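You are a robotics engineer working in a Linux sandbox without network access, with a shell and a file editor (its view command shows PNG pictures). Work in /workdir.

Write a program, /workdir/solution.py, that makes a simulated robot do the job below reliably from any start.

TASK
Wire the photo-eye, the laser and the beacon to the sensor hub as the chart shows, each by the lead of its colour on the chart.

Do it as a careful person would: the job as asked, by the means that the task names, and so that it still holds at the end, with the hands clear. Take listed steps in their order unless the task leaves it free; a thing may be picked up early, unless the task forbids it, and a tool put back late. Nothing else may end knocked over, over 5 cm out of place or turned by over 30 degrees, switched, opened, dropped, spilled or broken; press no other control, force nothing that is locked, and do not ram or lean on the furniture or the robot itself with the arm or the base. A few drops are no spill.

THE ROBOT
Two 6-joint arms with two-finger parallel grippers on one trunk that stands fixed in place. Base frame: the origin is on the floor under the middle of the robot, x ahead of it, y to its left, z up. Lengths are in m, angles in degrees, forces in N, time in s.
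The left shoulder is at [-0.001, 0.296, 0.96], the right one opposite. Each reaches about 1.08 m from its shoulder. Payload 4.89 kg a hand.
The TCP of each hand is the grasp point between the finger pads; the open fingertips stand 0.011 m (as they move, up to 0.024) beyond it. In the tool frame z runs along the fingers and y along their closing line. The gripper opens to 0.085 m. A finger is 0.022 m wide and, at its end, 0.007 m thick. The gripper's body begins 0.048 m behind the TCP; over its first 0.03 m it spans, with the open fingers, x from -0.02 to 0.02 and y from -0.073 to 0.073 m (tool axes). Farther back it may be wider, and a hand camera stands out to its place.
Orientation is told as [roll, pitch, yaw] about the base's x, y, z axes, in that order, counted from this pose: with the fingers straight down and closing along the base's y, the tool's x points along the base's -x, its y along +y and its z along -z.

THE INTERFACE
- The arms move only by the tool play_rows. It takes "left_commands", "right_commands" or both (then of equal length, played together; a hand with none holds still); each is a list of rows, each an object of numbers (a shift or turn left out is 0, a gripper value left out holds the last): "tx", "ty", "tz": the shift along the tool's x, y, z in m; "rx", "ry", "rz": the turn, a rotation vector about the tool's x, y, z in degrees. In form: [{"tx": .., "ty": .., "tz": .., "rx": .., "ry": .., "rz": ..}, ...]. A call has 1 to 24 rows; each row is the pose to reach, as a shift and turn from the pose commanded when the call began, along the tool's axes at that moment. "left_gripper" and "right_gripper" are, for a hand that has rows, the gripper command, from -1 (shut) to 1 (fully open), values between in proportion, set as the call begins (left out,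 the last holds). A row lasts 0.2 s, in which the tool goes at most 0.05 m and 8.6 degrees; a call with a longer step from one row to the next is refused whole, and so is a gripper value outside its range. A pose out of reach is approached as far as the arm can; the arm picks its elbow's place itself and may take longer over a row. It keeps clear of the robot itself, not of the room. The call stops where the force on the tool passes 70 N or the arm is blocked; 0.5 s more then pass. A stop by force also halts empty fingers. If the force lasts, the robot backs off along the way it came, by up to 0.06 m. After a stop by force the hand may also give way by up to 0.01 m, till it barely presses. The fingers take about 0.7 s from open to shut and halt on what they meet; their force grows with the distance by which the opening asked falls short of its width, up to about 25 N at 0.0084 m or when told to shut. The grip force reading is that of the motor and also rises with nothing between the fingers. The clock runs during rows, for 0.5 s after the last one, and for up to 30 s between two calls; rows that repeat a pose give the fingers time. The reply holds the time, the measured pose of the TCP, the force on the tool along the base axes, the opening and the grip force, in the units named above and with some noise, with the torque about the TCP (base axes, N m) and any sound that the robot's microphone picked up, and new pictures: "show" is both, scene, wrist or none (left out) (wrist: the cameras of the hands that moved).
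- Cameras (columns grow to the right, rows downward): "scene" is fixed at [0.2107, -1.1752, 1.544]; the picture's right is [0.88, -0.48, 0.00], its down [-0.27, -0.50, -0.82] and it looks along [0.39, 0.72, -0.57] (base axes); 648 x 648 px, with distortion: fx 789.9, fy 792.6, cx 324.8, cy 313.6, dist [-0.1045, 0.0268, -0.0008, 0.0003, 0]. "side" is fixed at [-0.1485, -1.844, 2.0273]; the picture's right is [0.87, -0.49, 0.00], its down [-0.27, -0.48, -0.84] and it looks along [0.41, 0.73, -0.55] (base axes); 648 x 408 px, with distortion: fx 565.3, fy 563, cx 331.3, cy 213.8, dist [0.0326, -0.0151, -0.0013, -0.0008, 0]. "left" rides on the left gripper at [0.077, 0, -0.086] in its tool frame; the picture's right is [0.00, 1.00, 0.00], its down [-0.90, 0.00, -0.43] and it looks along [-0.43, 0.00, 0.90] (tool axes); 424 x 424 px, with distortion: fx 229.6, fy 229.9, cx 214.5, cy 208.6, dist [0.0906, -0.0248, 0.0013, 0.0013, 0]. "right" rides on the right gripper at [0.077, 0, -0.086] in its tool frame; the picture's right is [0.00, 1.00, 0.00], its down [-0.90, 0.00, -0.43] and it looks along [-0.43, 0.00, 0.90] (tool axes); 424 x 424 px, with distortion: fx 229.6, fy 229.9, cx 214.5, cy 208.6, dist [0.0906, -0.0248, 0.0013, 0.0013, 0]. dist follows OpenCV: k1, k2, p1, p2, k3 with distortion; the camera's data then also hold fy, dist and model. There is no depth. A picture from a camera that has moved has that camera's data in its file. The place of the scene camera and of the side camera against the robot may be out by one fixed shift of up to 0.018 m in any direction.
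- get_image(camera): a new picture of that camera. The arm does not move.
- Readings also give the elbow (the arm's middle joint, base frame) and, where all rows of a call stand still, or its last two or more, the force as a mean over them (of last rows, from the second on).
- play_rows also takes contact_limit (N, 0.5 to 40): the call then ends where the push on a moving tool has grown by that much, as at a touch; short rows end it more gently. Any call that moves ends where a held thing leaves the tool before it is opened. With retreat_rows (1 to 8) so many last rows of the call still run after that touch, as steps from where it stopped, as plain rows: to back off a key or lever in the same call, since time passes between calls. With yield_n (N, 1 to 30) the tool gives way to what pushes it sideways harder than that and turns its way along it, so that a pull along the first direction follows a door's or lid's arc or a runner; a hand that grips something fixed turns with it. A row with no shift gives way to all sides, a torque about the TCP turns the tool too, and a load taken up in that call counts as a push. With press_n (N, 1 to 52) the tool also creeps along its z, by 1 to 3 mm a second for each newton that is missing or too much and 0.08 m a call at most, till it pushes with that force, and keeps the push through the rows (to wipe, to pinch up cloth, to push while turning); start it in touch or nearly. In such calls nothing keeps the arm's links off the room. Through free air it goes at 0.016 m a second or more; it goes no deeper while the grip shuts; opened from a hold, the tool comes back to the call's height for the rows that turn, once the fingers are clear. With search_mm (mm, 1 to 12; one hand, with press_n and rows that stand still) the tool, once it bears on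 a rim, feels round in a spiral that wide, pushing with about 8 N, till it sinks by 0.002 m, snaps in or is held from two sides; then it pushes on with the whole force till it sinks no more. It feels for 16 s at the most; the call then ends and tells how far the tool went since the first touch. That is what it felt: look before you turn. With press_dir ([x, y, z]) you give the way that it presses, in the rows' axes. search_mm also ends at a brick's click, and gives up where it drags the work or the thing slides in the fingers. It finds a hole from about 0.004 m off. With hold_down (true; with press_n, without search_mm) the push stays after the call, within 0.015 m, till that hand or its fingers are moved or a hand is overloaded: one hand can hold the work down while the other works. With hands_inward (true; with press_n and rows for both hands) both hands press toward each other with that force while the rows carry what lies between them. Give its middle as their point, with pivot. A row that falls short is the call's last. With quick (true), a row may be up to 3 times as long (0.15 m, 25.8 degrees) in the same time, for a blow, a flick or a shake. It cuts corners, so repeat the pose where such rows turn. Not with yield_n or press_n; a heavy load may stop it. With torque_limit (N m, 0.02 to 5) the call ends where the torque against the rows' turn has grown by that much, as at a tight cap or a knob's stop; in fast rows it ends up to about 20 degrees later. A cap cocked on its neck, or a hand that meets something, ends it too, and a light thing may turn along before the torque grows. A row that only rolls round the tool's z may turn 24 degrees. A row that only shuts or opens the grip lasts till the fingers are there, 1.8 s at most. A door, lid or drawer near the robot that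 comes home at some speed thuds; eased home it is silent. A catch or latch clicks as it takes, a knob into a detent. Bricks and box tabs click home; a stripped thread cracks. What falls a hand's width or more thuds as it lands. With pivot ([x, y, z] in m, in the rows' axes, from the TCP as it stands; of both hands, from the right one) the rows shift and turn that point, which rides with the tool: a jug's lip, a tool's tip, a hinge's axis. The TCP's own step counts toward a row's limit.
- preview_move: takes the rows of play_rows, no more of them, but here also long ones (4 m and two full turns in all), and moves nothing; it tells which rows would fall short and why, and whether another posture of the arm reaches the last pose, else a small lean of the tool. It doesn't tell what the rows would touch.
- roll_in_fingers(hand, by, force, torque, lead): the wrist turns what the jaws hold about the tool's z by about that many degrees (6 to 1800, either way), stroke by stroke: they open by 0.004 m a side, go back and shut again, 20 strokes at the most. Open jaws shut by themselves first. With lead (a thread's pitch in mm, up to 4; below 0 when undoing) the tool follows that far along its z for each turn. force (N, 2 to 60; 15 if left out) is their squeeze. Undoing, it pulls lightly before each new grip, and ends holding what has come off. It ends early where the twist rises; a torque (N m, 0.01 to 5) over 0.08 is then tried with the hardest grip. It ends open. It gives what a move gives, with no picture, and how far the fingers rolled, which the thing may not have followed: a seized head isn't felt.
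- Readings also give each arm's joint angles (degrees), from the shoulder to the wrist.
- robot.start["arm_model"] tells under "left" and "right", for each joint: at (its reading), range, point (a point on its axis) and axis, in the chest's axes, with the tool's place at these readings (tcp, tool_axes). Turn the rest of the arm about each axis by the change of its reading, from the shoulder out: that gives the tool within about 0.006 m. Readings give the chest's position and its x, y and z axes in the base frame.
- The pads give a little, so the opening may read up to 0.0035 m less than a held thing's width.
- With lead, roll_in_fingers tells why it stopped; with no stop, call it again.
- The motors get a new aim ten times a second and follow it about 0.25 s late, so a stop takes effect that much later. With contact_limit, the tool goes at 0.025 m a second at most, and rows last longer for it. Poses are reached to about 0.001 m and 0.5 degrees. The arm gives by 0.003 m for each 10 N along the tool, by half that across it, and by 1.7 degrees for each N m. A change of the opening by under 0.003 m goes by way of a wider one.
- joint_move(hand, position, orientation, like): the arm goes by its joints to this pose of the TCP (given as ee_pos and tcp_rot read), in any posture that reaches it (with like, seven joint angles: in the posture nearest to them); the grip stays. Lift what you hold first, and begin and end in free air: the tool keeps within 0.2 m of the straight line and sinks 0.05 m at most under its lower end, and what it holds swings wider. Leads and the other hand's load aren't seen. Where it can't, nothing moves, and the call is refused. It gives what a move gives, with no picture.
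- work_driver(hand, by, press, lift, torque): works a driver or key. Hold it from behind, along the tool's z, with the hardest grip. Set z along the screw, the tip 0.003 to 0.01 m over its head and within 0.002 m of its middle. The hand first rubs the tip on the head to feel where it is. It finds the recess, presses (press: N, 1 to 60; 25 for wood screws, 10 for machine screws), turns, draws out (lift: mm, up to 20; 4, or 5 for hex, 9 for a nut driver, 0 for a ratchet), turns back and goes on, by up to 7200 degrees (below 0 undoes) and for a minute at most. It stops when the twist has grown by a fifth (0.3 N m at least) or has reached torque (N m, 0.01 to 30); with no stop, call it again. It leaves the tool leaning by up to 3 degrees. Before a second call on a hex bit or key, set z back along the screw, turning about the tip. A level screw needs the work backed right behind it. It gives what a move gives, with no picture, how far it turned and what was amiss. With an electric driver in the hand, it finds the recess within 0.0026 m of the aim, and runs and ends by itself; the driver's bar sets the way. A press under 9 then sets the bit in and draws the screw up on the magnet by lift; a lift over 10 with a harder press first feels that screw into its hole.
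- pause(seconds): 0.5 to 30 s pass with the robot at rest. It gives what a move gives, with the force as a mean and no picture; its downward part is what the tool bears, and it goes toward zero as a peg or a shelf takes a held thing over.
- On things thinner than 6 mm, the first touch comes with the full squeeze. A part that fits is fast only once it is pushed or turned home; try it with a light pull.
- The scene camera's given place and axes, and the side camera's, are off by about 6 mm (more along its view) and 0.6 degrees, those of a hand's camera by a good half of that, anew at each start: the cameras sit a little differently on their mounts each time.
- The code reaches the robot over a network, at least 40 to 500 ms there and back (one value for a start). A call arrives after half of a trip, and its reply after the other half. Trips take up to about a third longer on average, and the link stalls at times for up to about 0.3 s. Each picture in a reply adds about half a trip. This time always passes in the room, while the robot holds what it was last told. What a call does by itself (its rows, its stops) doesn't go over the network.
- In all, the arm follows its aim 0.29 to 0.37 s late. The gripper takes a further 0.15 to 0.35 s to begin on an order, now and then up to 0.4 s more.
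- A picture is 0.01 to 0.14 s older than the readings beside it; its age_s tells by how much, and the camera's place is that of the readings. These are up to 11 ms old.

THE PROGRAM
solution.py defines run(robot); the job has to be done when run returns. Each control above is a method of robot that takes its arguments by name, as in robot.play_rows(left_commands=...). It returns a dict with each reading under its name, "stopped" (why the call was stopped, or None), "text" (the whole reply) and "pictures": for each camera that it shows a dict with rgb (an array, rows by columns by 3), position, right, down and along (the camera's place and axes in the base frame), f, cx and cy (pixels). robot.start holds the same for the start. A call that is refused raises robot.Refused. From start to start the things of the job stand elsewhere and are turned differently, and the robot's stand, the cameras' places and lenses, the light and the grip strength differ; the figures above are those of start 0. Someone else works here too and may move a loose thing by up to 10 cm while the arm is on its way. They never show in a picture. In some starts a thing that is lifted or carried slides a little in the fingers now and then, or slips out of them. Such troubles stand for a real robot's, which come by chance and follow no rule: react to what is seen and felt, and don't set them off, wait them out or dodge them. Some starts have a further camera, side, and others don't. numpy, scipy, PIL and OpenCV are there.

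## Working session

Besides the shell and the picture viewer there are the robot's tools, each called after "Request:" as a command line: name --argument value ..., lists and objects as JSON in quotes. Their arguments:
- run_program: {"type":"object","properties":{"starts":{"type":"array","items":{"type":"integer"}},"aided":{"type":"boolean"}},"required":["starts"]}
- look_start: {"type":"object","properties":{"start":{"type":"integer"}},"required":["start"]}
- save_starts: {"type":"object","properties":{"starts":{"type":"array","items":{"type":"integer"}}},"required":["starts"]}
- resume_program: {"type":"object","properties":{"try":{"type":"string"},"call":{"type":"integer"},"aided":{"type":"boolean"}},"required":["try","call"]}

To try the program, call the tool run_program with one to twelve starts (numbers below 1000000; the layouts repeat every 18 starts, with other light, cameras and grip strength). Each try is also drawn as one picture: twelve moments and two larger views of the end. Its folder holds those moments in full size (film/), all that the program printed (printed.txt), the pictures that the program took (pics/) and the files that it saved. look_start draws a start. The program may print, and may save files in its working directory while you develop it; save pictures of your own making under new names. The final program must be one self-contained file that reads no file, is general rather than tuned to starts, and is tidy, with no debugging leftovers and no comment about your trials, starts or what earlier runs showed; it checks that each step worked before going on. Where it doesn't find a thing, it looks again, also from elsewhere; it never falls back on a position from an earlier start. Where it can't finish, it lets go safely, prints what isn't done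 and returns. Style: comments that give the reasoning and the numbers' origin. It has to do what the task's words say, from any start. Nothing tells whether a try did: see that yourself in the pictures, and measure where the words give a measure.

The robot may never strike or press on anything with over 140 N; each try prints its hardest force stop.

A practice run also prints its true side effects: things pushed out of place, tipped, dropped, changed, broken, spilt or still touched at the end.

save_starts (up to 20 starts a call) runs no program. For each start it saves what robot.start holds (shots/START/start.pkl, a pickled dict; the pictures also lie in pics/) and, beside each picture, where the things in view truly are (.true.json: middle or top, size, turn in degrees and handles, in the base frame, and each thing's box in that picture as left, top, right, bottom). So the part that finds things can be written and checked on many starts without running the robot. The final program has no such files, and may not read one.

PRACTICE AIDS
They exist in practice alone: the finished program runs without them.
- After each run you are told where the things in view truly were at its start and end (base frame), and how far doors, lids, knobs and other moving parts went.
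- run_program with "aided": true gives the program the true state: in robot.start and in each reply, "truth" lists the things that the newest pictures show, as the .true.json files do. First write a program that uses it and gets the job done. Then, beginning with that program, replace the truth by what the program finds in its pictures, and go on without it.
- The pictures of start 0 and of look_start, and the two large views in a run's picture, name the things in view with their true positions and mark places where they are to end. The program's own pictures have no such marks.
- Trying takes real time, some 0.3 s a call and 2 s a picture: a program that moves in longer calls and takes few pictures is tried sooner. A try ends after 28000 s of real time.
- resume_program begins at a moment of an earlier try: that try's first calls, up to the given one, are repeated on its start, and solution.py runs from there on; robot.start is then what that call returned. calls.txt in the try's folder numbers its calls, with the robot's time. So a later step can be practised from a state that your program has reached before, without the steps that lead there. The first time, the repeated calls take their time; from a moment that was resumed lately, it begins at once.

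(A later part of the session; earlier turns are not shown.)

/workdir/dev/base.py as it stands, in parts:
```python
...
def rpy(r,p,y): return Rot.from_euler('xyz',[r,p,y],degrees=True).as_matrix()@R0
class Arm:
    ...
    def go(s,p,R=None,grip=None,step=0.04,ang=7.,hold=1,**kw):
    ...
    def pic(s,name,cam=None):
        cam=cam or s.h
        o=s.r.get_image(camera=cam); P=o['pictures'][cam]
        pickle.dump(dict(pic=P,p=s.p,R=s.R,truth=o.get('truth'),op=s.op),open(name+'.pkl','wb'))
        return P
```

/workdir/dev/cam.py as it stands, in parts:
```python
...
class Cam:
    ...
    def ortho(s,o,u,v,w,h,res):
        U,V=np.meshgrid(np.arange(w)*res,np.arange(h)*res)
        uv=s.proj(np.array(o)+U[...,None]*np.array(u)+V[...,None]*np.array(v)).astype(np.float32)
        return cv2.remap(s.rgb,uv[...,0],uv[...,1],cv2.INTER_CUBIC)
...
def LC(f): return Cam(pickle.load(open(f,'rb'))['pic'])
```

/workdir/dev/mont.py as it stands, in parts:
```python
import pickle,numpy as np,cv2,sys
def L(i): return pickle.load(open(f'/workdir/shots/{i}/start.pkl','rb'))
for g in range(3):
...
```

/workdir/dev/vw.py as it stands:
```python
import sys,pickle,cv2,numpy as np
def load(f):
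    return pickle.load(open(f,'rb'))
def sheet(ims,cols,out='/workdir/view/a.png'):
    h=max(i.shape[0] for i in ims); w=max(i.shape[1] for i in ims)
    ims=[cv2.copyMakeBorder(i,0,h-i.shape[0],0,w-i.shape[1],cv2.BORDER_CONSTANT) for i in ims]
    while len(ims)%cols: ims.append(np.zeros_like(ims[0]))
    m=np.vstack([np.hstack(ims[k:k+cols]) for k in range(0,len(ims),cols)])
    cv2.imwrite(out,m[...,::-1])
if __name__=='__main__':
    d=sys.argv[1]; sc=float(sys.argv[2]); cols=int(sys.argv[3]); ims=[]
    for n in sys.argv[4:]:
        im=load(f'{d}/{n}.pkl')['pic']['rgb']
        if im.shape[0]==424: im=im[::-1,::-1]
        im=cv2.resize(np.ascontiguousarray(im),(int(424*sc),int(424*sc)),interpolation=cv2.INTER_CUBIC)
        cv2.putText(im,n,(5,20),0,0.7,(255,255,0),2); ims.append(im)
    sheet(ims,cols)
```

Request:
run_program --starts '[0]' --aided true

```text
start 0: the program ran to its end; ended at 135 s after 79 calls; force stops 0; side effects: none; picture: runs/004_start0/film.png
truly, at the start (base frame, m): yellow lead middle [0.711, -0.235, 0.724]; yellow plug middle [0.747, -0.013, 0.727], turned -9.0 degrees; yellow plug middle [0.667, -0.454, 0.727], turned 167.0 degrees; green lead middle [0.688, -0.344, 0.723]; green plug middle [0.649, -0.126, 0.727], turned 7.0 degrees; green plug middle [0.725, -0.562, 0.727], turned -176.0 degrees; orange lead middle [0.795, -0.385, 0.723]; orange plug middle [0.793, -0.161, 0.727], turned 1.0 degrees; orange plug middle [0.798, -0.608, 0.727], turned -179.0 degrees; folded orange t-shirt middle [0.773, 0.204, 0.751], turned -89.0 degrees; folded yellow t-shirt middle [0.77, 0.208, 0.73], turned -91.0 degrees
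truly, at the end (base frame, m): yellow lead middle [0.715, -0.19, 0.743]; yellow plug middle [0.814, -0.065, 0.766], turned -90.0 degrees; yellow plug middle [0.814, -0.327, 0.766], turned -91.0 degrees; green lead middle [0.712, -0.285, 0.746]; green plug middle [0.814, -0.165, 0.766], turned -90.0 degrees; green plug middle [0.814, -0.417, 0.766], turned -91.0 degrees; orange lead middle [0.795, -0.385, 0.723]; orange plug middle [0.793, -0.161, 0.727], turned 1.0 degrees; orange plug middle [0.798, -0.608, 0.727], turned -179.0 degrees
nged by as much as was asked; the commanded pose now lies on the row's line, as far along as the tool got
in t 44.8 p [ 0.8081 -0.0649  0.783 ] [0.1, 0.4, 0.1] F [ 0.8  0.5 -2.1] op 0.0145 {} []
open t 46.9 p [ 0.8085 -0.0649  0.7844] [-0.1, 0.0, 0.1] F [ 0.3 -0.5  0. ] op 0.0285 {} []
yellow [(array([ 0.814, -0.065,  0.766]), 0.0), (array([ 0.666, -0.414,  0.728]), -79.0)]
down t 60.4 p [ 0.665  -0.4083  0.7467] [0.1, -0.2, -78.9] F [-0.2  0.3 -0.2] op 0.0285 {} []
shut t 62.7 p [ 0.665  -0.4083  0.7466] [0.1, -0.2, -78.9] F [ 0.4  0.  -0.3] op 0.0147 {} []
pre t 69.5 p [ 0.7905 -0.3278  0.7872] [-0.2, -0.7, -0.2] F [-0.1 -0.6 -0.3] op 0.0147 {} []
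STOP stopped in row 14 (right hand): the force on the tool changed by as much as was asked; the commanded pose now lies on the row's line, as far along as the tool got
in t 72.9 p [ 0.8084 -0.3273  0.7854] [-0.1, -0.1, -0.2] F [-1.1  0.1 -2.2] op 0.0147 {'heard': 'snap'} []
open t 75.0 p [ 0.8091 -0.3277  0.7857] [-0.1, -0.1, -0.2] F [-0.8  0.7 -0.6] op 0.0276 {} []
green [(array([ 0.648, -0.124,  0.728]), 97.0), (array([ 0.725, -0.562,  0.728]), -86.0)]
down t 88.3 p [ 0.6494 -0.131   0.7452] [-0.3, -0.1, 97.0] F [ 0.2 -0.5 -0.8] op 0.0276 {} []
shut t 90.8 p [ 0.6494 -0.1309  0.7452] [-0.3, -0.1, 97.0] F [-1.  -0.4 -0.3] op 0.0145 {} []
pre t 98.0 p [ 0.791  -0.1654  0.7832] [-0.1, -0.2, 0.2] F [ 0.1  0.2 -0.2] op 0.0145 {} []
STOP stopped in row 13 (right hand): the force on the tool changed by as much as was asked; the commanded pose now lies on the row's line, as far along as the tool got
in t 101.2 p [ 0.8069 -0.1651  0.7833] [0.0, 0.1, 0.2] F [-1.1  0.4 -0.7] op 0.0145 {'heard': 'snap'} []
open t 103.2 p [ 0.8069 -0.165   0.7843] [-0.2, -0.3, 0.2] F [-0.4  0.  -0.2] op 0.0286 {} []
green [(array([ 0.814, -0.165,  0.766]), 0.0), (array([ 0.71 , -0.528,  0.728]), -74.0)]
down t 116.1 p [ 0.7084 -0.522   0.7453] [0.4, 0.2, -74.0] F [ 0.6  0.  -0.1] op 0.0286 {} []
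shut t 118.4 p [ 0.7084 -0.522   0.7453] [0.4, 0.2, -74.0] F [-0.2  0.  -0.2] op 0.0149 {} []
pre t 125.0 p [ 0.7901 -0.4188  0.7853] [-0.1, -0.3, -0.3] F [ 0.  -0.5  0.9] op 0.0149 {} []
STOP stopped in row 14 (right hand): the force on the tool changed by as much as was asked; the commanded pose now lies on the row's line, as far along as the tool got
in t 128.5 p [ 0.8075 -0.4176  0.7845] [0.2, 0.0, -0.3] F [-0.4 -0.4 -1.6] op 0.0149 {'heard': 'snap'} []
open t 130.6 p [ 0.8082 -0.4179  0.7855] [0.0, -0.5, -0.3] F [0.  0.2 0. ] op 0.0277 {} []
```

```bash
cd /workdir; head -22 runs/004_start0/printed.txt | cut -c1-150; python3 dev/vw.py runs/004_start0 1.1 4 w0 w1 w2 w3
```

```text
yellow [(array([ 0.747, -0.013,  0.727]), 81.0), (array([ 0.667, -0.454,  0.727]), -103.0)]
down t 14.0 p [ 0.7463 -0.0194  0.7445] [0.0, -0.1, 80.9] F [-0.5  0.4 -0.6] op 0.028 {} []
shut t 16.3 p [ 0.7463 -0.0194  0.7446] [0.0, -0.1, 80.9] F [ 0.3 -0.1  0.4] op 0.0145 {} []
pre t 23.1 p [ 0.791  -0.0655  0.7834] [0.0, -0.2, 0.2] F [ 0.3 -0.1  0.5] op 0.0145 {} []
STOP stopped in row 14 (right hand): the force on the tool changed by as much as was asked; the commanded pose now lies on the row's line, as far alon
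in t 26.4 p [ 0.8078 -0.0652  0.7834] [0.1, 0.0, 0.1] F [-1.5  0.3 -0.1] op 0.0145 {'heard': 'snap'} []
more t 27.9 p [ 0.808  -0.0651  0.7836] [0.0, 0.3, 0.1] F [-6.2 -0.5  0. ] op 0.0145 {} []
more t 29.4 p [ 0.808  -0.0651  0.7837] [0.0, 0.6, 0.1] F [-14.5  -1.2   1.1] op 0.0145 {} []
more t 30.9 p [ 0.8081 -0.0651  0.7838] [-0.1, 0.8, 0.1] F [-21.   -2.3   1.3] op 0.0145 {} []
pull t 32.1 p [ 0.808  -0.0651  0.7836] [0.0, 0.5, 0.1] F [-15.1  -0.6   1.8] op 0.0145 {} []
pull t 33.4 p [ 0.808  -0.0651  0.7836] [0.0, 0.4, 0.0] F [-11.7  -2.9   0.8] op 0.0145 {} []
pull t 34.7 p [ 0.808  -0.0651  0.7835] [0.0, 0.3, 0.1] F [-7.1 -1.7  1.4] op 0.0145 {} []
pull t 36.0 p [ 0.8079 -0.0652  0.7834] [0.1, 0.2, 0.1] F [-4.1  0.7 -1.9] op 0.0145 {} []
pull t 37.3 p [ 0.8079 -0.0651  0.7834] [0.1, 0.0, 0.1] F [ 2.7  0.  -2.8] op 0.0145 {} []
pull t 38.5 p [ 0.8078 -0.0652  0.7833] [0.1, -0.2, 0.1] F [ 8.3  1.2 -2.9] op 0.0145 {} []
pull t 39.8 p [ 0.8064 -0.0653  0.7831] [0.2, -0.3, 0.2] F [ 8.5  2.9 -3.9] op 0.0145 {} []
pull t 41.1 p [ 0.8047 -0.0652  0.7832] [0.1, -0.2, 0.1] F [ 8.5  1.6 -4.4] op 0.0145 {} []
pull t 42.4 p [ 0.8021 -0.0652  0.7833] [0.1, 0.0, 0.2] F [ 4.1  1.8 -3.3] op 0.0145 {} []
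STOP stopped in row 10 (right hand): the force on the tool changed by as much as was asked; the commanded pose now lies on the row's line, as far alon
in t 44.8 p [ 0.8081 -0.0649  0.783 ] [0.1, 0.4, 0.1] F [ 0.8  0.5 -2.1] op 0.0145 {} []
open t 46.9 p [ 0.8085 -0.0649  0.7844] [-0.1, 0.0, 0.1] F [ 0.3 -0.5  0. ] op 0.0285 {} []
yellow [(array([ 0.814, -0.065,  0.766]), 0.0), (array([ 0.666, -0.414,  0.728]), -79.0)]
```

View /workdir/view/a.png

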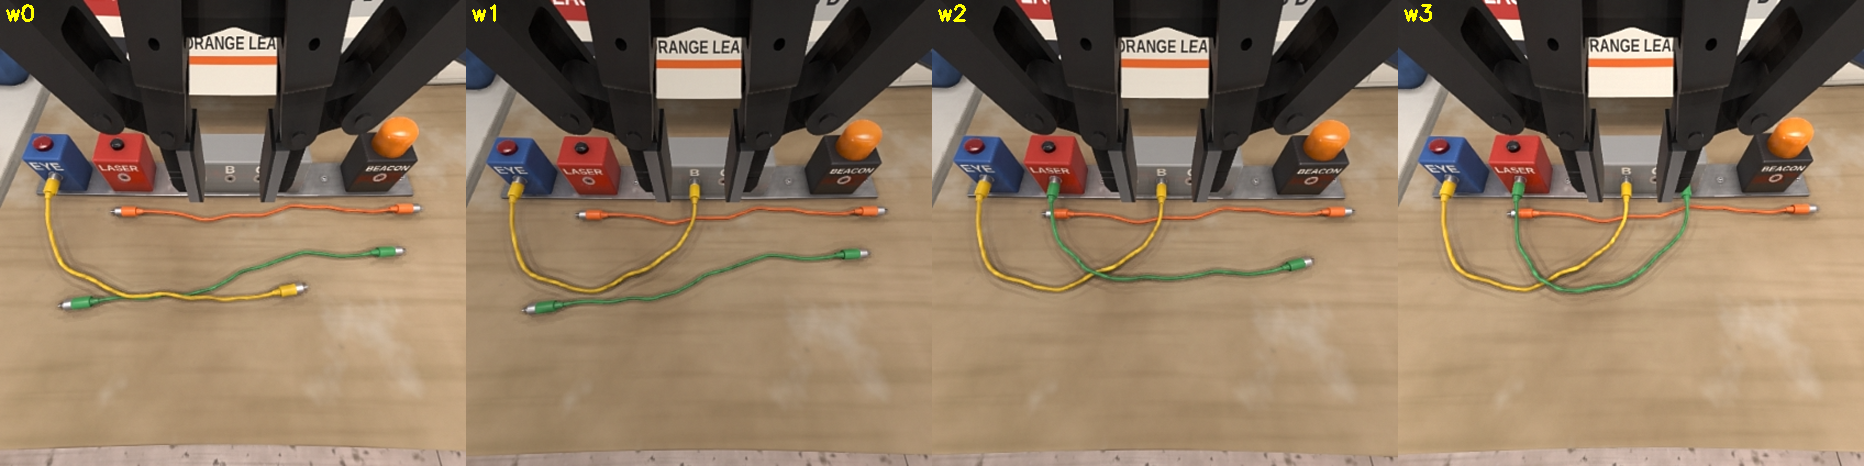

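```bash
cd /workdir; ls -l --time-style=full-iso runs/004_start0/{solution.py,w0.pkl,w3.pkl,film.png} | awk '{print $7,$9}'; cat > dev/g3.py <<'E'
import sys; sys.path.insert(0,'/workdir/dev')
from cam import *; from vw import sheet
def grid(im,res,step):
    im=im.copy(); k=int(round(step/res))
    im[::k,::4]=(0,255,255); im[::4,::k]=(0,255,255); return im
ims=[]
c=LC('/workdir/runs/004_start0/w3.pkl'); 
ims.append(grid(c.ortho([0.95,0.1,0.723],[0,-1,0],[-1,0,0],900,500,0.001),0.001,0.05))
c=Cam(pickle.load(open('/workdir/shots/0/start.pkl','rb'))['pictures']['side'])
ims.append(grid(c.ortho([1.2,0.3,0.72],[0,-1,0],[-1,0,0],900,500,0.002),0.002,0.1))
sheet(ims,2)
E
python3 dev/g3.py
```

```text
00:00:00.000000000 runs/004_start0/film.png
00:31:17.335375360 runs/004_start0/solution.py
00:32:34.471795912 runs/004_start0/w0.pkl
00:34:41.380580629 runs/004_start0/w3.pkl
```

View /workdir/view/a.png

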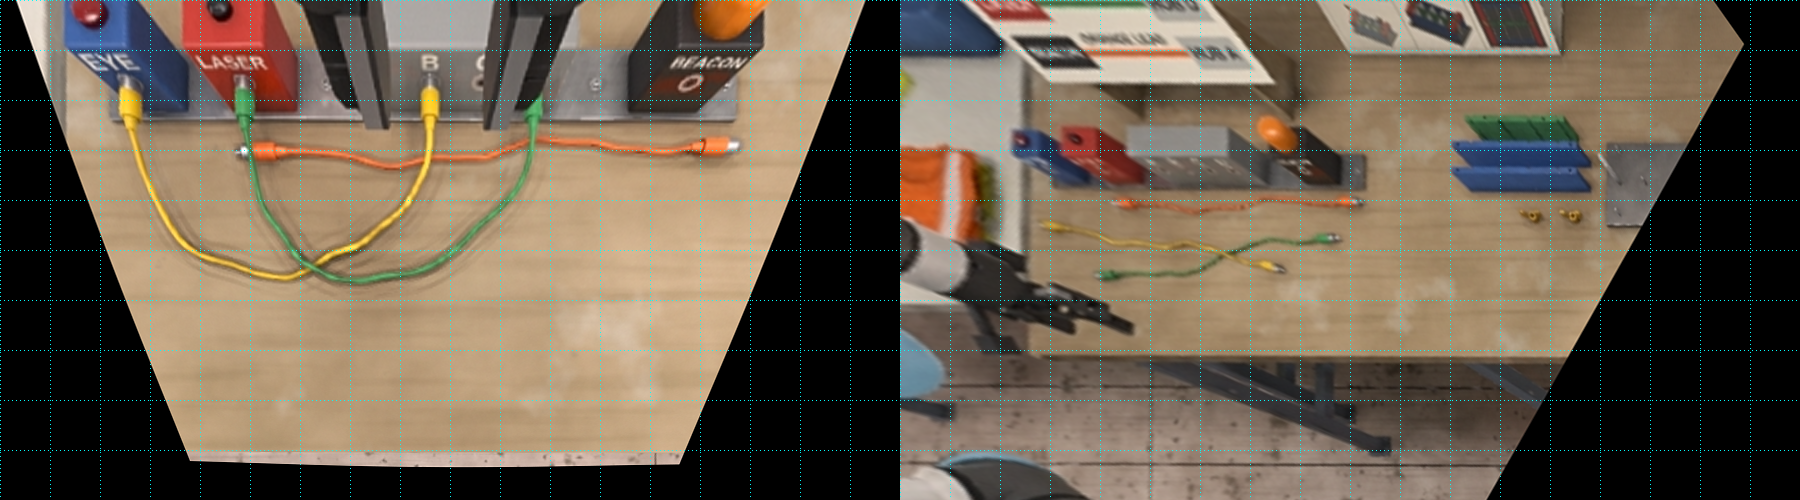

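```bash
cd /workdir; cat > dev/e4.py <<'E'
def G(w): return w/0.0425-1
def st(A,t=''):
    o=A.o; print(t,'t',o['time'],'p',A.p,o[A.h+'_tcp_rot'],'F',A.f,'op',A.op,o[A.h+'_gripper_force'],o.get('heard'))
def tr(robot,A,n):
    o=robot.get_image(camera='scene'); pickle.dump(dict(pic=o['pictures']['scene']),open(n+'.pkl','wb'))
    print('   ',[(t['centre'],t['yaw'],t['tilt']) for t in o['truth'] if t['name']=='orange plug'])
def run(robot):
    A=Arm(robot,'right')
    p=np.array([0.8025,-0.485,0.745]); R=rpy(0,0,-95)
    A.go([0.78,-0.485,0.88],R,grip=G(0.016)); A.go(p+[0,0,0.1],hold=0); A.go(p+[0,0,0.02],step=0.02,hold=2); st(A); A.pic('h0')
    A.go(p-[0,0,0.006],step=0.003,contact_limit=4); st(A,'touch')
    A.go(A.cp+[0,0,0.0007],grip=-1,hold=4); st(A,'shut'); A.pic('h1')
    A.go(A.cp+[0,0,0.015],step=0.01); st(A)
    A.go(A.cp+[-0.07,0,0.01],step=0.015); st(A); tr(robot,A,'t0')
    A.go([0.68,-0.72,0.90],step=0.02); st(A); tr(robot,A,'t1')
    A.go([0.62,-0.80,1.0],step=0.02); st(A); tr(robot,A,'t2')
    A.go([0.62,-0.70,1.13],step=0.02); st(A); tr(robot,A,'t3')
    A.go([0.60,-0.35,1.13],step=0.03); st(A); tr(robot,A,'t4')
    A.go([0.60,-0.40,1.0],step=0.02); st(A); tr(robot,A,'t5')
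    A.go([0.60,-0.55,0.85],step=0.02); st(A); tr(robot,A,'t6')
    A.go([0.60,-0.63,0.75],step=0.02); st(A); tr(robot,A,'t7')
    A.go(A.cp,grip=G(0.03),hold=3); A.go([0.62,-0.45,1.0],rpy(0,0,0),grip=1); A.pic('h2'); tr(robot,A,'t8')
E
cat dev/base.py dev/e4.py > solution.py
```

```text
(no output)
```

Request:
resume_program --try "004_start0" --call 79 --aided true

```text
start 0: the program ran to its end; ended at 176 s after 28 calls; force stops 0; side effects: none; picture: runs/005_start0/film.png
truly, at the start (base frame, m): yellow lead middle [0.711, -0.235, 0.724]; yellow plug middle [0.747, -0.013, 0.727], turned -9.0 degrees; yellow plug middle [0.667, -0.454, 0.727], turned 167.0 degrees; green lead middle [0.688, -0.344, 0.723]; green plug middle [0.649, -0.126, 0.727], turned 7.0 degrees; green plug middle [0.725, -0.562, 0.727], turned -176.0 degrees; orange lead middle [0.795, -0.385, 0.723]; orange plug middle [0.793, -0.161, 0.727], turned 1.0 degrees; orange plug middle [0.798, -0.608, 0.727], turned -179.0 degrees; folded orange t-shirt middle [0.773, 0.204, 0.751], turned -89.0 degrees; folded yellow t-shirt middle [0.77, 0.208, 0.73], turned -91.0 degrees
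truly, at the end (base frame, m): yellow lead middle [0.715, -0.19, 0.744]; yellow plug middle [0.814, -0.065, 0.766], turned -90.0 degrees; yellow plug middle [0.814, -0.327, 0.766], turned -91.0 degrees; green lead middle [0.712, -0.285, 0.746]; green plug middle [0.814, -0.165, 0.766], turned -90.0 degrees; green plug middle [0.814, -0.418, 0.766], turned -90.0 degrees; orange lead middle [0.602, -0.53, 0.726]; orange plug middle [0.602, -0.306, 0.728], turned 178.0 degrees; orange plug middle [0.57, -0.749, 0.728], turned -18.0 degrees
 t 141.9 p [ 0.8046 -0.4848  0.7639] [-0.1, 0.0, -94.9] F [0.3 0.5 0.3] op 0.0153 0.1 None
STOP stopped in row 9 (right hand): the force on the tool changed by as much as was asked; the commanded pose now lies on the row's line, as far along as the tool got
touch t 144.4 p [ 0.8039 -0.4844  0.7442] [-0.1, 0.0, -94.9] F [ 0.4 -0.4  1. ] op 0.0153 0.1 None
shut t 146.4 p [ 0.8039 -0.4844  0.7442] [-0.1, 0.0, -94.9] F [-0.6 -0.7 -1.1] op 0.0045 24.4 None
 t 147.8 p [ 0.8039 -0.4843  0.7601] [0.0, 0.0, -94.9] F [ 0.5  0.1 -0.5] op 0.0045 24.9 None
 t 149.7 p [ 0.7332 -0.4846  0.769 ] [-0.1, 0.0, -94.9] F [-0.1  0.6  0.4] op 0.0045 25.0 None
    [([0.793, -0.167, 0.728], -8.0, 90), ([0.766, -0.601, 0.73], -154.0, 79)]
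 t 153.5 p [ 0.6795 -0.7206  0.9006] [-0.1, 0.0, -94.9] F [-0.7 -0.1 -1. ] op 0.0045 25.2 None
    [([0.732, -0.444, 0.728], 176.0, 87), ([0.67, -0.788, 0.788], -73.0, 18)]
 t 156.1 p [ 0.6192 -0.8004  1.0006] [-0.1, 0.0, -94.9] F [-0.3 -0.1 -0.5] op 0.0045 24.8 None
    [([0.67, -0.606, 0.738], -138.0, 49), ([0.612, -0.866, 0.886], -72.0, 16)]
 t 158.8 p [ 0.6187 -0.6997  1.1299] [-0.1, 0.0, -94.9] F [-0.1  0.4  0. ] op 0.0045 24.8 None
    [([0.607, -0.673, 0.804], -121.0, 7), ([0.611, -0.762, 1.012], -71.0, 16)]
 t 162.3 p [ 0.6003 -0.3491  1.1311] [-0.1, 0.1, -94.8] F [0.3 0.1 0.1] op 0.0045 24.9 None
    [([0.599, -0.287, 0.805], -121.0, 5), ([0.593, -0.411, 1.013], -71.0, 16)]
 t 164.6 p [ 0.5995 -0.4006  0.9992] [0.0, 0.0, -94.8] F [-0.2 -0.3 -0.9] op 0.0045 24.9 None
    [([0.609, -0.301, 0.739], -117.0, 44), ([0.591, -0.46, 0.88], -75.0, 15)]
 t 167.8 p [ 0.5986 -0.5512  0.8496] [0.0, 0.0, -94.9] F [-0.8 -0.2 -0.3] op 0.0045 24.8 None
    [([0.584, -0.246, 0.728], -173.0, 90), ([0.584, -0.631, 0.742], -68.0, 32)]
 t 170.2 p [ 0.6002 -0.63    0.7506] [-0.1, 0.0, -94.9] F [ 0.3  0.7 -0.2] op 0.0045 24.7 None
    [([0.597, -0.306, 0.728], 180.0, 90), ([0.566, -0.749, 0.728], -19.0, 92)]
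    [([0.602, -0.306, 0.728], 178.0, 90), ([0.57, -0.749, 0.728], -18.0, 90)]
```

```bash
cd /workdir; python3 dev/vw.py runs/005_start0 1.1 4 h0 h1 t0 t1 t3 t5 t6 h2
```

```text
(no output)
```

View /workdir/view/a.png

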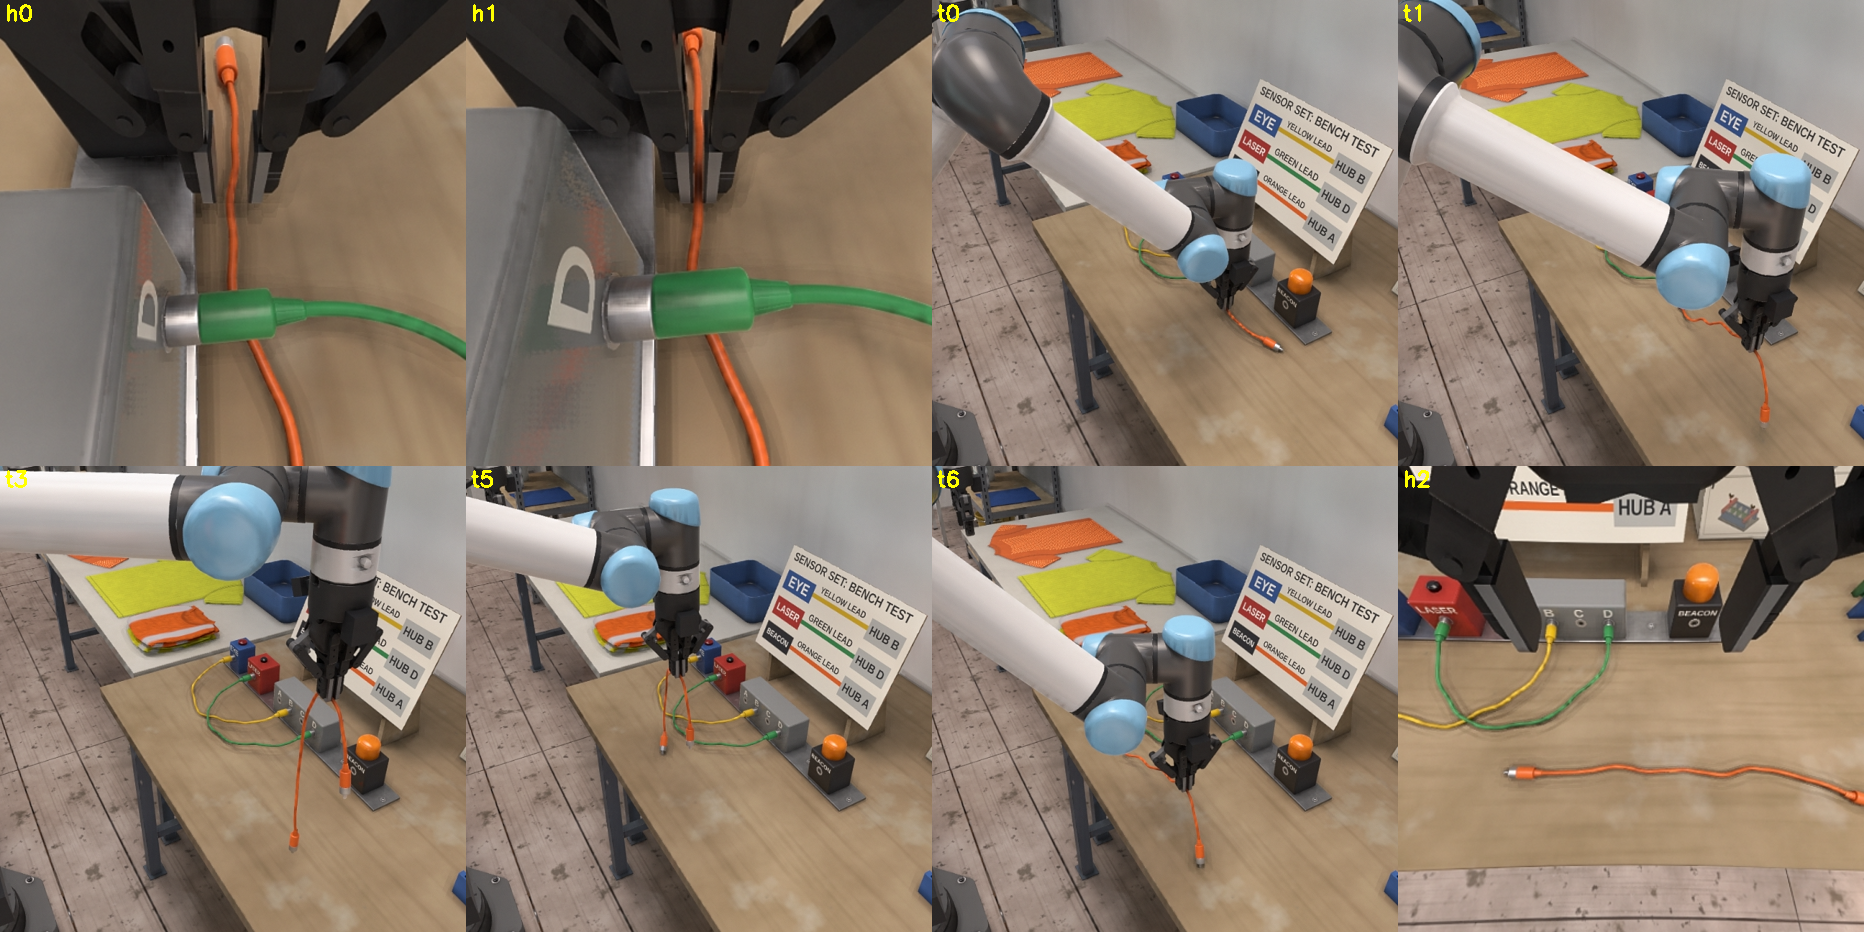

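Request:
save_starts --starts '[100,101,102,103,104,105,106,107,108,109,110,111,112,113,114,115,116,117]'

```text
shots/100: start.pkl, pics/000_scene.true.json, pics/000_right.true.json, pics/000_left.true.json, pics/000_side.true.json
shots/101: start.pkl, pics/000_scene.true.json, pics/000_right.true.json, pics/000_left.true.json, pics/000_side.true.json
shots/102: start.pkl, pics/000_scene.true.json, pics/000_right.true.json, pics/000_left.true.json, pics/000_side.true.json
shots/103: start.pkl, pics/000_scene.true.json, pics/000_right.true.json, pics/000_left.true.json, pics/000_side.true.json
shots/104: start.pkl, pics/000_scene.true.json, pics/000_right.true.json, pics/000_left.true.json, pics/000_side.true.json
shots/105: start.pkl, pics/000_scene.true.json, pics/000_right.true.json, pics/000_left.true.json, pics/000_side.true.json
shots/106: start.pkl, pics/000_scene.true.json, pics/000_right.true.json, pics/000_left.true.json, pics/000_side.true.json
shots/107: start.pkl, pics/000_scene.true.json, pics/000_right.true.json, pics/000_left.true.json, pics/000_side.true.json
shots/108: start.pkl, pics/000_scene.true.json, pics/000_right.true.json, pics/000_left.true.json, pics/000_side.true.json
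shots/109: start.pkl, pics/000_scene.true.json, pics/000_right.true.json, pics/000_left.true.json, pics/000_side.true.json
shots/110: start.pkl, pics/000_scene.true.json, pics/000_right.true.json, pics/000_left.true.json, pics/000_side.true.json
shots/111: start.pkl, pics/000_scene.true.json, pics/000_right.true.json, pics/000_left.true.json, pics/000_side.true.json
shots/112: start.pkl, pics/000_scene.true.json, pics/000_right.true.json, pics/000_left.true.json, pics/000_side.true.json
shots/113: start.pkl, pics/000_scene.true.json, pics/000_right.true.json, pics/000_left.true.json, pics/000_side.true.json
shots/114: start.pkl, pics/000_scene.true.json, pics/000_right.true.json, pics/000_left.true.json, pics/000_side.true.json
shots/115: start.pkl, pics/000_scene.true.json, pics/000_right.true.json, pics/000_left.true.json, pics/000_side.true.json
shots/116: start.pkl, pics/000_scene.true.json, pics/000_right.true.json, pics/000_left.true.json, pics/000_side.true.json
shots/117: start.pkl, pics/000_scene.true.json, pics/000_right.true.json, pics/000_left.true.json, pics/000_side.true.json
```

```bash
cd /workdir; cat > dev/g4.py <<'E'
import sys; sys.path.insert(0,'/workdir/dev')
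from cam import *; from vw import sheet
ims=[]
for i in list(range(18))+list(range(100,118)):
    s=pickle.load(open(f'/workdir/shots/{i}/start.pkl','rb')); c=Cam(s['pictures']['right'])
    im=c.ortho([0.90,-0.15,0.724],[0,-1,0],[-1,0,0],300,190,0.0017); cv2.putText(im,str(i),(3,185),0,0.5,(255,255,0),1); ims.append(im)
    if i in (0,5,100,111): print(i,s['pictures']['right']['dist'],s['pictures']['right']['cx'],s['pictures']['right']['rgb'].shape)
sheet(ims,6)
E
python3 dev/g4.py
```

```text
0 [ 0.0906 -0.0248  0.0013  0.0013  0.    ] 214.5 (424, 424, 3)
5 [ 0.0906 -0.0248  0.0013  0.0013  0.    ] 214.5 (424, 424, 3)
100 [ 0.0906 -0.0248  0.0013  0.0013  0.    ] 214.5 (424, 424, 3)
111 [ 0.0906 -0.0248  0.0013  0.0013  0.    ] 214.5 (424, 424, 3)
```

View /workdir/view/a.png

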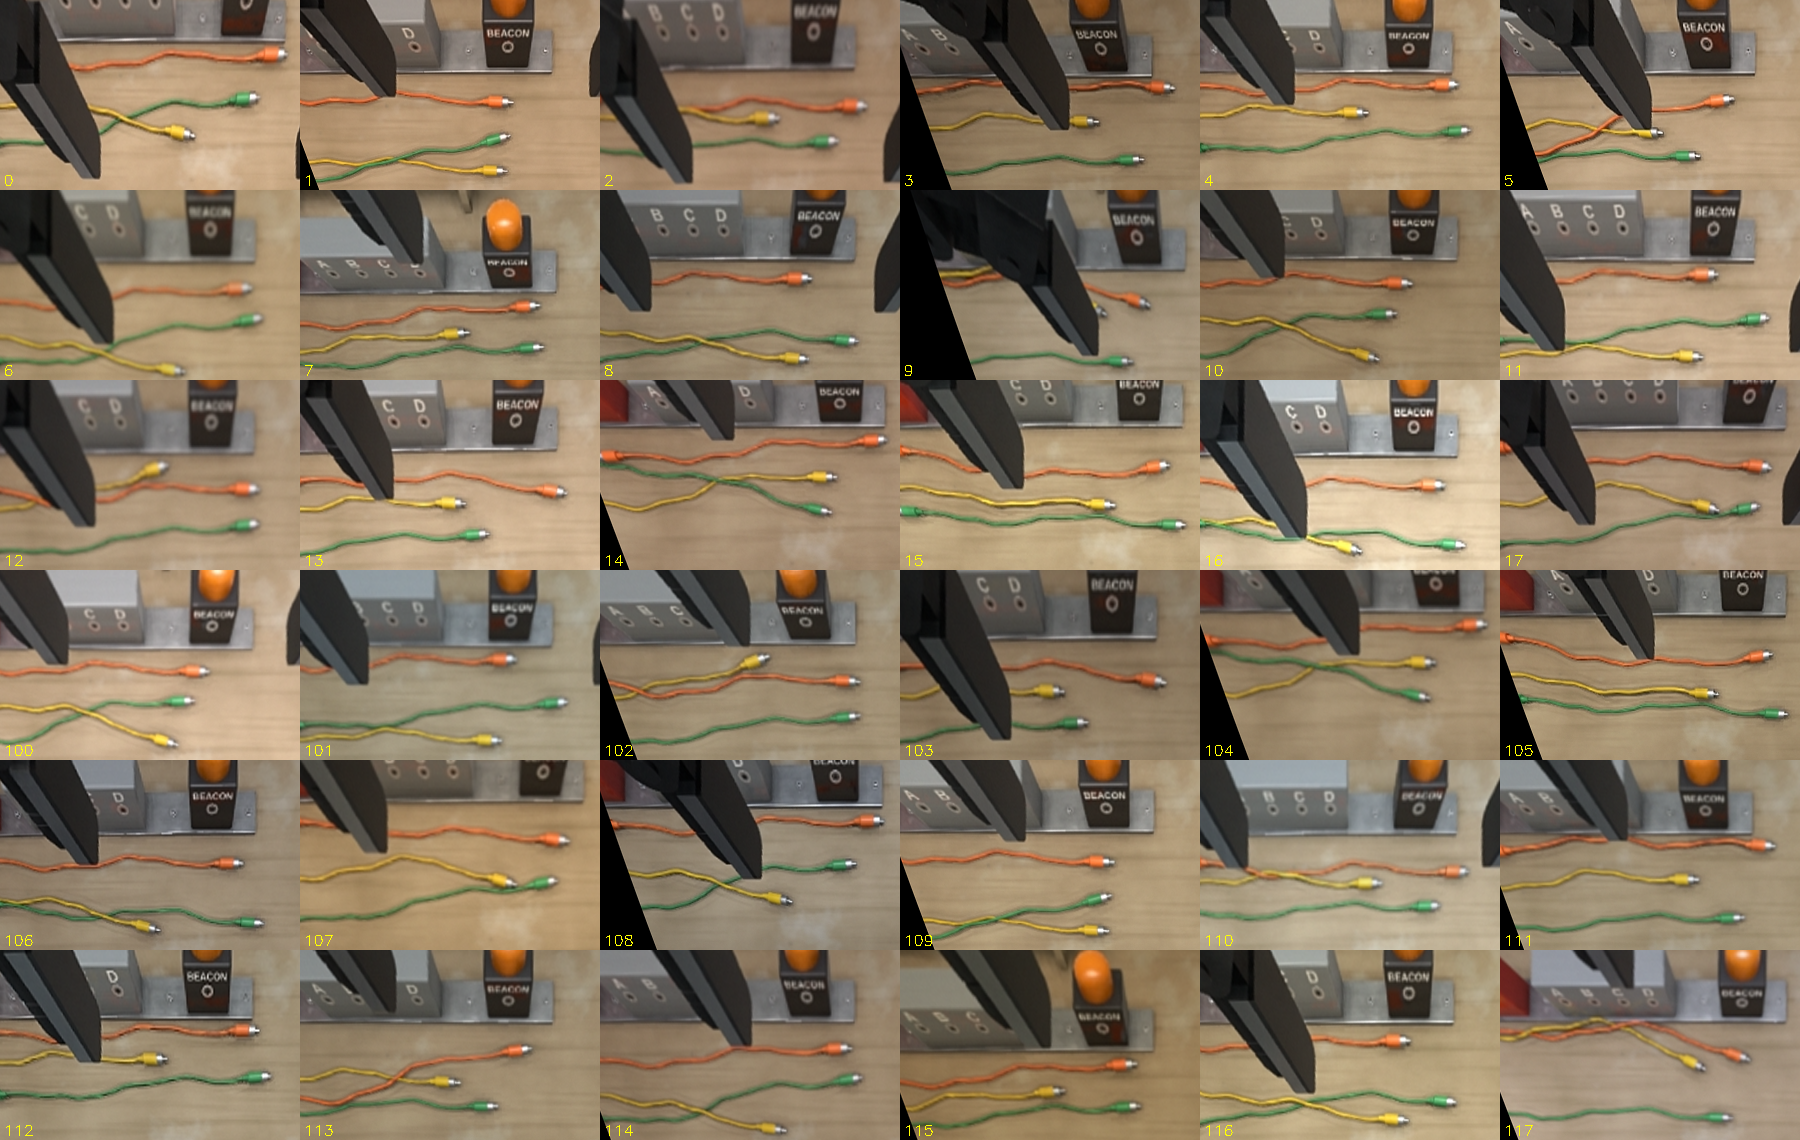

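```bash
cd /workdir; mkdir -p src; cat > src/p1_core.py <<'E'
import itertools

import cv2
import numpy as np
from scipy import ndimage
from scipy.optimize import least_squares
from scipy.sparse import coo_matrix
from scipy.sparse.csgraph import dijkstra
from scipy.spatial import cKDTree
from scipy.spatial.transform import Rotation

X, Y, Z = np.eye(3)

# The hand, from the robot's description.
FULL_OPENING = 0.085
CAMERA_ON_TOOL = np.array([0.077, 0.0, -0.086])
CAMERA_TILT = 25.5      # degrees between the fingers and the hand camera's axis
FINGER_TIP = 0.024      # how far the nearly shut fingers reach beyond the TCP
CLEAR_ROWS = 228        # the open fingers cover no row of a hand picture above this one


class GiveUp(Exception):
    """The job cannot be carried on; the text says why."""


def unit(v):
    return v / np.linalg.norm(v, axis=-1, keepdims=True)


def turn(axis, degrees):
    return Rotation.from_rotvec(axis * degrees, degrees=True).as_matrix()


def tool_axes(yaw=0.0, pitch=0.0, roll=0.0):
    """The tool's axes as columns. At zero the fingers point down and the camera looks ahead."""
    return turn(Z, yaw) @ turn(Y, pitch) @ turn(X, roll) @ np.diag([-1.0, 1.0, -1.0])


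class View:
    """A hand camera's picture, with the camera's place and axes (rows: right, down, along)."""

    def __init__(self, rgb, lens, dist, place, axes):
        self.rgb, self.lens, self.dist, self.place, self.axes = rgb, lens, dist, place, axes

    def remounted(self, error):
        """The same picture with the camera shifted (m) and turned (rad) along its own axes."""
        axes = Rotation.from_rotvec(error[3:]).as_matrix().T @ self.axes
        return View(self.rgb, self.lens, self.dist, self.place + error[:3] @ self.axes, axes)

    def project(self, points):
        """Pixels of points; those far outside the field of view get a pixel off the picture."""
        q = (points - self.place) @ self.axes.T
        depth = np.maximum(q[..., 2], 1e-6)
        x, y = np.clip(q[..., 0] / depth, -1.3, 1.3), np.clip(q[..., 1] / depth, -1.3, 1.3)
        k1, k2, p1, p2, k3 = self.dist
        r = x * x + y * y
        gain = 1 + r * (k1 + r * (k2 + r * k3))
        u = x * gain + 2 * p1 * x * y + p2 * (r + 2 * x * x)
        v = y * gain + 2 * p2 * x * y + p1 * (r + 2 * y * y)
        return np.stack([u, v], -1) * np.diag(self.lens)[:2] + self.lens[:2, 2]

    def rays(self, pixels):
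        flat = cv2.undistortPoints(np.reshape(pixels, (-1, 1, 2)).astype(float), self.lens, self.dist)
        return unit(np.c_[flat[:, 0], np.ones(len(flat))] @ self.axes)

    def sample(self, image, points, outside=0):
        """The image's values at a sheet of points."""
        pixels = self.project(points).astype(np.float32)
        return cv2.remap(image, pixels, None, cv2.INTER_LINEAR, borderValue=(outside,) * 4)


class Hand:
    """One arm. Its poses are told in a work frame, which at first is the base frame."""

    def __init__(self, robot, side):
        self.robot, self.side, self.reply = robot, side, robot.start
        self.origin, self.frame = np.zeros(3), np.eye(3)
        self.camera_error = np.zeros(6)

    def reading(self, name):
        return np.array(self.reply[f"{self.side}_{name}"])

    @property
    def place(self):
        return (self.reading("ee_pos") - self.origin) @ self.frame

    @property
    def axes(self):
        roll, pitch, yaw = self.reading("tcp_rot")
        return self.frame.T @ tool_axes(yaw, pitch, roll)

    @property
    def opening(self):
        return float(self.reading("opening"))

    @property
    def yaw(self):
        closing = self.axes[:, 1]
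        return np.degrees(np.arctan2(-closing[0], closing[1]))

    def move_frame(self, origin, yaw):
        self.origin, self.frame = self.origin + self.frame @ origin, self.frame @ turn(Z, yaw)

    def play(self, rows, opening=None, **options):
        """Plays rows of [shift, turn] in the tool's axes; tells whether they ran to their end."""
        names = ("tx", "ty", "tz", "rx", "ry", "rz")
        options[self.side + "_commands"] = [dict(zip(names, map(float, row))) for row in rows]
        if opening is not None:
            options[self.side + "_gripper"] = 2 * opening / FULL_OPENING - 1
        self.reply = self.robot.play_rows(**options)
        return not self.reply["stopped"]

    def move(self, *places, axes=None, step=0.04, rest=1, opening=None, **options):
        """Goes through the places, turning to axes on the last leg; tells whether it got there."""
        path = [(self.place, self.axes)]
        for leg, place in enumerate(places, 1):
            start, start_axes = path[-1]
            spin = lean = np.zeros(3)
            if axes is not None and leg == len(places):
                # The wrist cannot pass a yaw of 180 degrees, so yaw goes by way of zero.
                spin = Z * (np.degrees(np.arctan2(-axes[0, 1], axes[1, 1])) - self.yaw)
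                lean = Rotation.from_matrix((turn(spin, 1) @ start_axes).T @ axes).as_rotvec(True)
            # 7.5 degrees a row stays under the limit of 8.6.
            count = 1 + int(max(np.linalg.norm(place - start) / step,
                                np.hypot(spin[2], np.linalg.norm(lean)) / 7.5))
            for part in np.arange(1, count + 1) / count:
                path.append((start + part * (place - start),
                             turn(spin, part) @ start_axes @ turn(lean, part)))
        path += [path[-1]] * rest
        # A call takes 24 rows, and 20 of them turn the tool by well under half a turn.
        for first in range(0, len(path) - 1, 20):
            start, start_axes = path[first]
            rows = [np.r_[(place - start) @ start_axes,
                          Rotation.from_matrix(start_axes.T @ now).as_rotvec(True)]
                    for place, now in path[first + 1:first + 21]]
            if not self.play(rows, opening, **options):
                return False
            opening = None
        return True

    def settle(self, place, axes):
        """Takes out the millimetre by which a move may miss its pose."""
        for _ in range(2):
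            if np.linalg.norm(place - self.place) > 0.0007:
                self.move(place, axes=axes)

    def grip(self, opening):
        """Sets the fingers; they need up to 0.75 s to begin and 0.7 s for their whole way."""
        self.play(np.zeros((4, 6)), opening)

    def look(self):
        picture = self.robot.get_image(camera=self.side)["pictures"][self.side]
        lens = np.array([[picture["f"], 0, picture["cx"]],
                         [0, picture.get("fy", picture["f"]), picture["cy"]], [0, 0, 1]])
        axes = np.array([picture["right"], picture["down"], picture["along"]]) @ self.frame
        view = View(np.ascontiguousarray(picture["rgb"]), lens,
                    np.array(picture.get("dist", np.zeros(5)), float),
                    (np.array(picture["position"]) - self.origin) @ self.frame, axes)
        return view.remounted(self.camera_error)

    def look_from(self, place, down, yaw=0.0):
        """A picture from this place, the camera's axis so many degrees under the horizon."""
        axes = tool_axes(yaw, down + CAMERA_TILT - 90)
        # Two rows of rest, since a picture is up to 0.14 s older than its readings.
        if not self.move(np.array(place) - axes @ CAMERA_ON_TOOL, axes=axes, rest=2,
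                         opening=FULL_OPENING):
            raise GiveUp("the arm was stopped on its way to a viewpoint: " + self.reply["stopped"])
        return self.look()


def meet(places, rays):
    """The point nearest to all the rays, and by how much the worst one misses it."""
    across = np.eye(3) - rays[:, :, None] * rays[:, None, :]
    point = np.linalg.lstsq(across.sum(0), np.einsum("nij,nj->i", across, places), rcond=None)[0]
    return point, np.linalg.norm(np.einsum("nij,nj->ni", across, point - places), axis=1).max()


def sheet(corner, across, down, columns, rows, pitch):
    """A flat grid of points, as the pixels of a straightened picture."""
    return corner + pitch * (np.arange(columns)[None, :, None] * across
                             + np.arange(rows)[:, None, None] * down)


def blobs(mask, smallest):
    """The masks of the connected patches that have at least so many pixels."""
    count, labels, stats, _ = cv2.connectedComponentsWithStats(mask.astype(np.uint8))
    return [labels == k for k in range(1, count) if stats[k, cv2.CC_STAT_AREA] >= smallest]


def middle(mask):
    return np.argwhere(mask).mean(0)[::-1]


E
cat > src/p2_coarse.py <<'E'
# ---------------------------------------------------------------- the rail and its sockets

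def device_masks(rgb):
    """Pixels of the blue photo-eye, the red laser and the beacon's orange dome."""
    r, g, b = cv2.GaussianBlur(rgb, (0, 0), 1).astype(float).transpose(2, 0, 1) + 5
    masks = {"eye": (b > 1.5 * r) & (b > 1.15 * g) & (b > 45),
             "laser": (r > 2.1 * g) & (b > 0.68 * g) & (r > 60),
             "beacon": (r > 1.45 * g) & (g > 1.6 * b) & (r > 90)}
    # Opening by 7 pixels, 14 mm at this range, wipes out the cables.
    return {name: cv2.morphologyEx(mask.astype(np.uint8), cv2.MORPH_OPEN, np.ones((7, 7)))
            for name, mask in masks.items()}


def spot_devices(views):
    """Rough places of the three devices: coloured patches that stand in one level row."""
    places = np.array([view.place for view in views])
    masks = [device_masks(view.rgb) for view in views]
    found = {}
    for name in masks[0]:
        rays = [[view.rays(middle(blob))[0] for blob in blobs(mask[name], 90)]
                for view, mask in zip(views, masks)]
        hits = [meet(places, np.array(pair)) for pair in itertools.product(*rays)]
        found[name] = [point for point, miss in hits if miss < 0.012 and 0.45 < point[0] < 1.1]
    best, least = None, 0.06
    for row in itertools.product(*found.values()):
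        # The dome's middle is 0.05 m above the middle of what shows of a box.
        points = np.array(row) - [0 * Z, 0 * Z, 0.05 * Z]
        centred = points - points.mean(0)
        along = np.linalg.svd(centred[:, :2])[2][0]
        gaps = np.diff(np.sort(centred[:, :2] @ along))
        crooked = np.ptp(centred[:, :2] @ [-along[1], along[0]]) + np.ptp(centred[:, 2])
        if crooked < least and abs(along[1]) > 0.85 and gaps.min() > 0.05 and 0.3 < gaps.sum() < 0.7:
            best, least = dict(zip(found, points)), crooked
    return best


def find_rail(hand):
    """Looks over the bench for the devices and sets the work frame roughly on their faces."""
    for x, y, down in ((0.42, -0.27, 24), (0.36, -0.5, 24), (0.36, -0.05, 24), (0.34, -0.27, 35),
                       (0.5, -0.27, 15)):
        views = [hand.look_from((x, y + side, 1.12), down) for side in (-0.08, 0.08)]
        devices = spot_devices(views)
        if devices:
            points = np.array(sorted(devices.values(), key=lambda point: point[1]))
            along = points[-1] - points[0]
            yaw = np.degrees(np.arctan2(-along[0], along[1]))
            # What shows of a box has its middle 0.02 m behind the face, 0.055 m over the bench.
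            hand.move_frame((points[0] + points[-1]) / 2 - turn(Z, yaw) @ [0.02, 0, 0.055], yaw)
            return np.linalg.norm(along)
    raise GiveUp("the devices were not found")


E
cat > dev/hook.py <<'E'


# ==== development recorder (not part of the final program)
import pickle as _pk, time as _tm
_run = run
class _Rec:
    def __init__(s, r): s._r = r; s.start = r.start; s.Refused = r.Refused; s.log = [('start', {}, r.start)]
    def __getattr__(s, n):
        f = getattr(s._r, n)
        def g(**k):
            o = f(**k); s.log.append((n, k, o)); return o
        return g
def run(robot):
    r = _Rec(robot)
    try: _run(r)
    finally: _pk.dump(r.log, open('log.pkl', 'wb'))
E
cat > dev/e5.py <<'E'
def run(robot):
    left=Hand(robot,'left'); left.move(np.array([0.42,0.33,1.08]),rest=0)
    hand=Hand(robot,'right')
    L=find_rail(hand); print(L,hand.origin,hand.frame[:,0])
    for y in (0.17,0.02,-0.15): hand.look_from((-0.19,y,0.15),14)
    hand.look_from((-0.16,-0.13,0.19),38,35)
    hand.look_from((-0.14,-0.04,0.20),60,0)
    hand.look_from((-0.16,0.10,0.19),38,-35)
    hand.look_from((-0.22,0.0,0.32),0)
    hand.look_from((-0.10,-0.06,0.30),0)
    for k,y in enumerate((0.27,0.12,-0.03,-0.18,-0.33)):
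        hand.look_from((-0.30 if k%2 else -0.13,y,0.32),50 if k%2 else 74)
E
cat src/p1_core.py src/p2_coarse.py dev/e5.py dev/hook.py > solution.py
```

```text
(no output)
```

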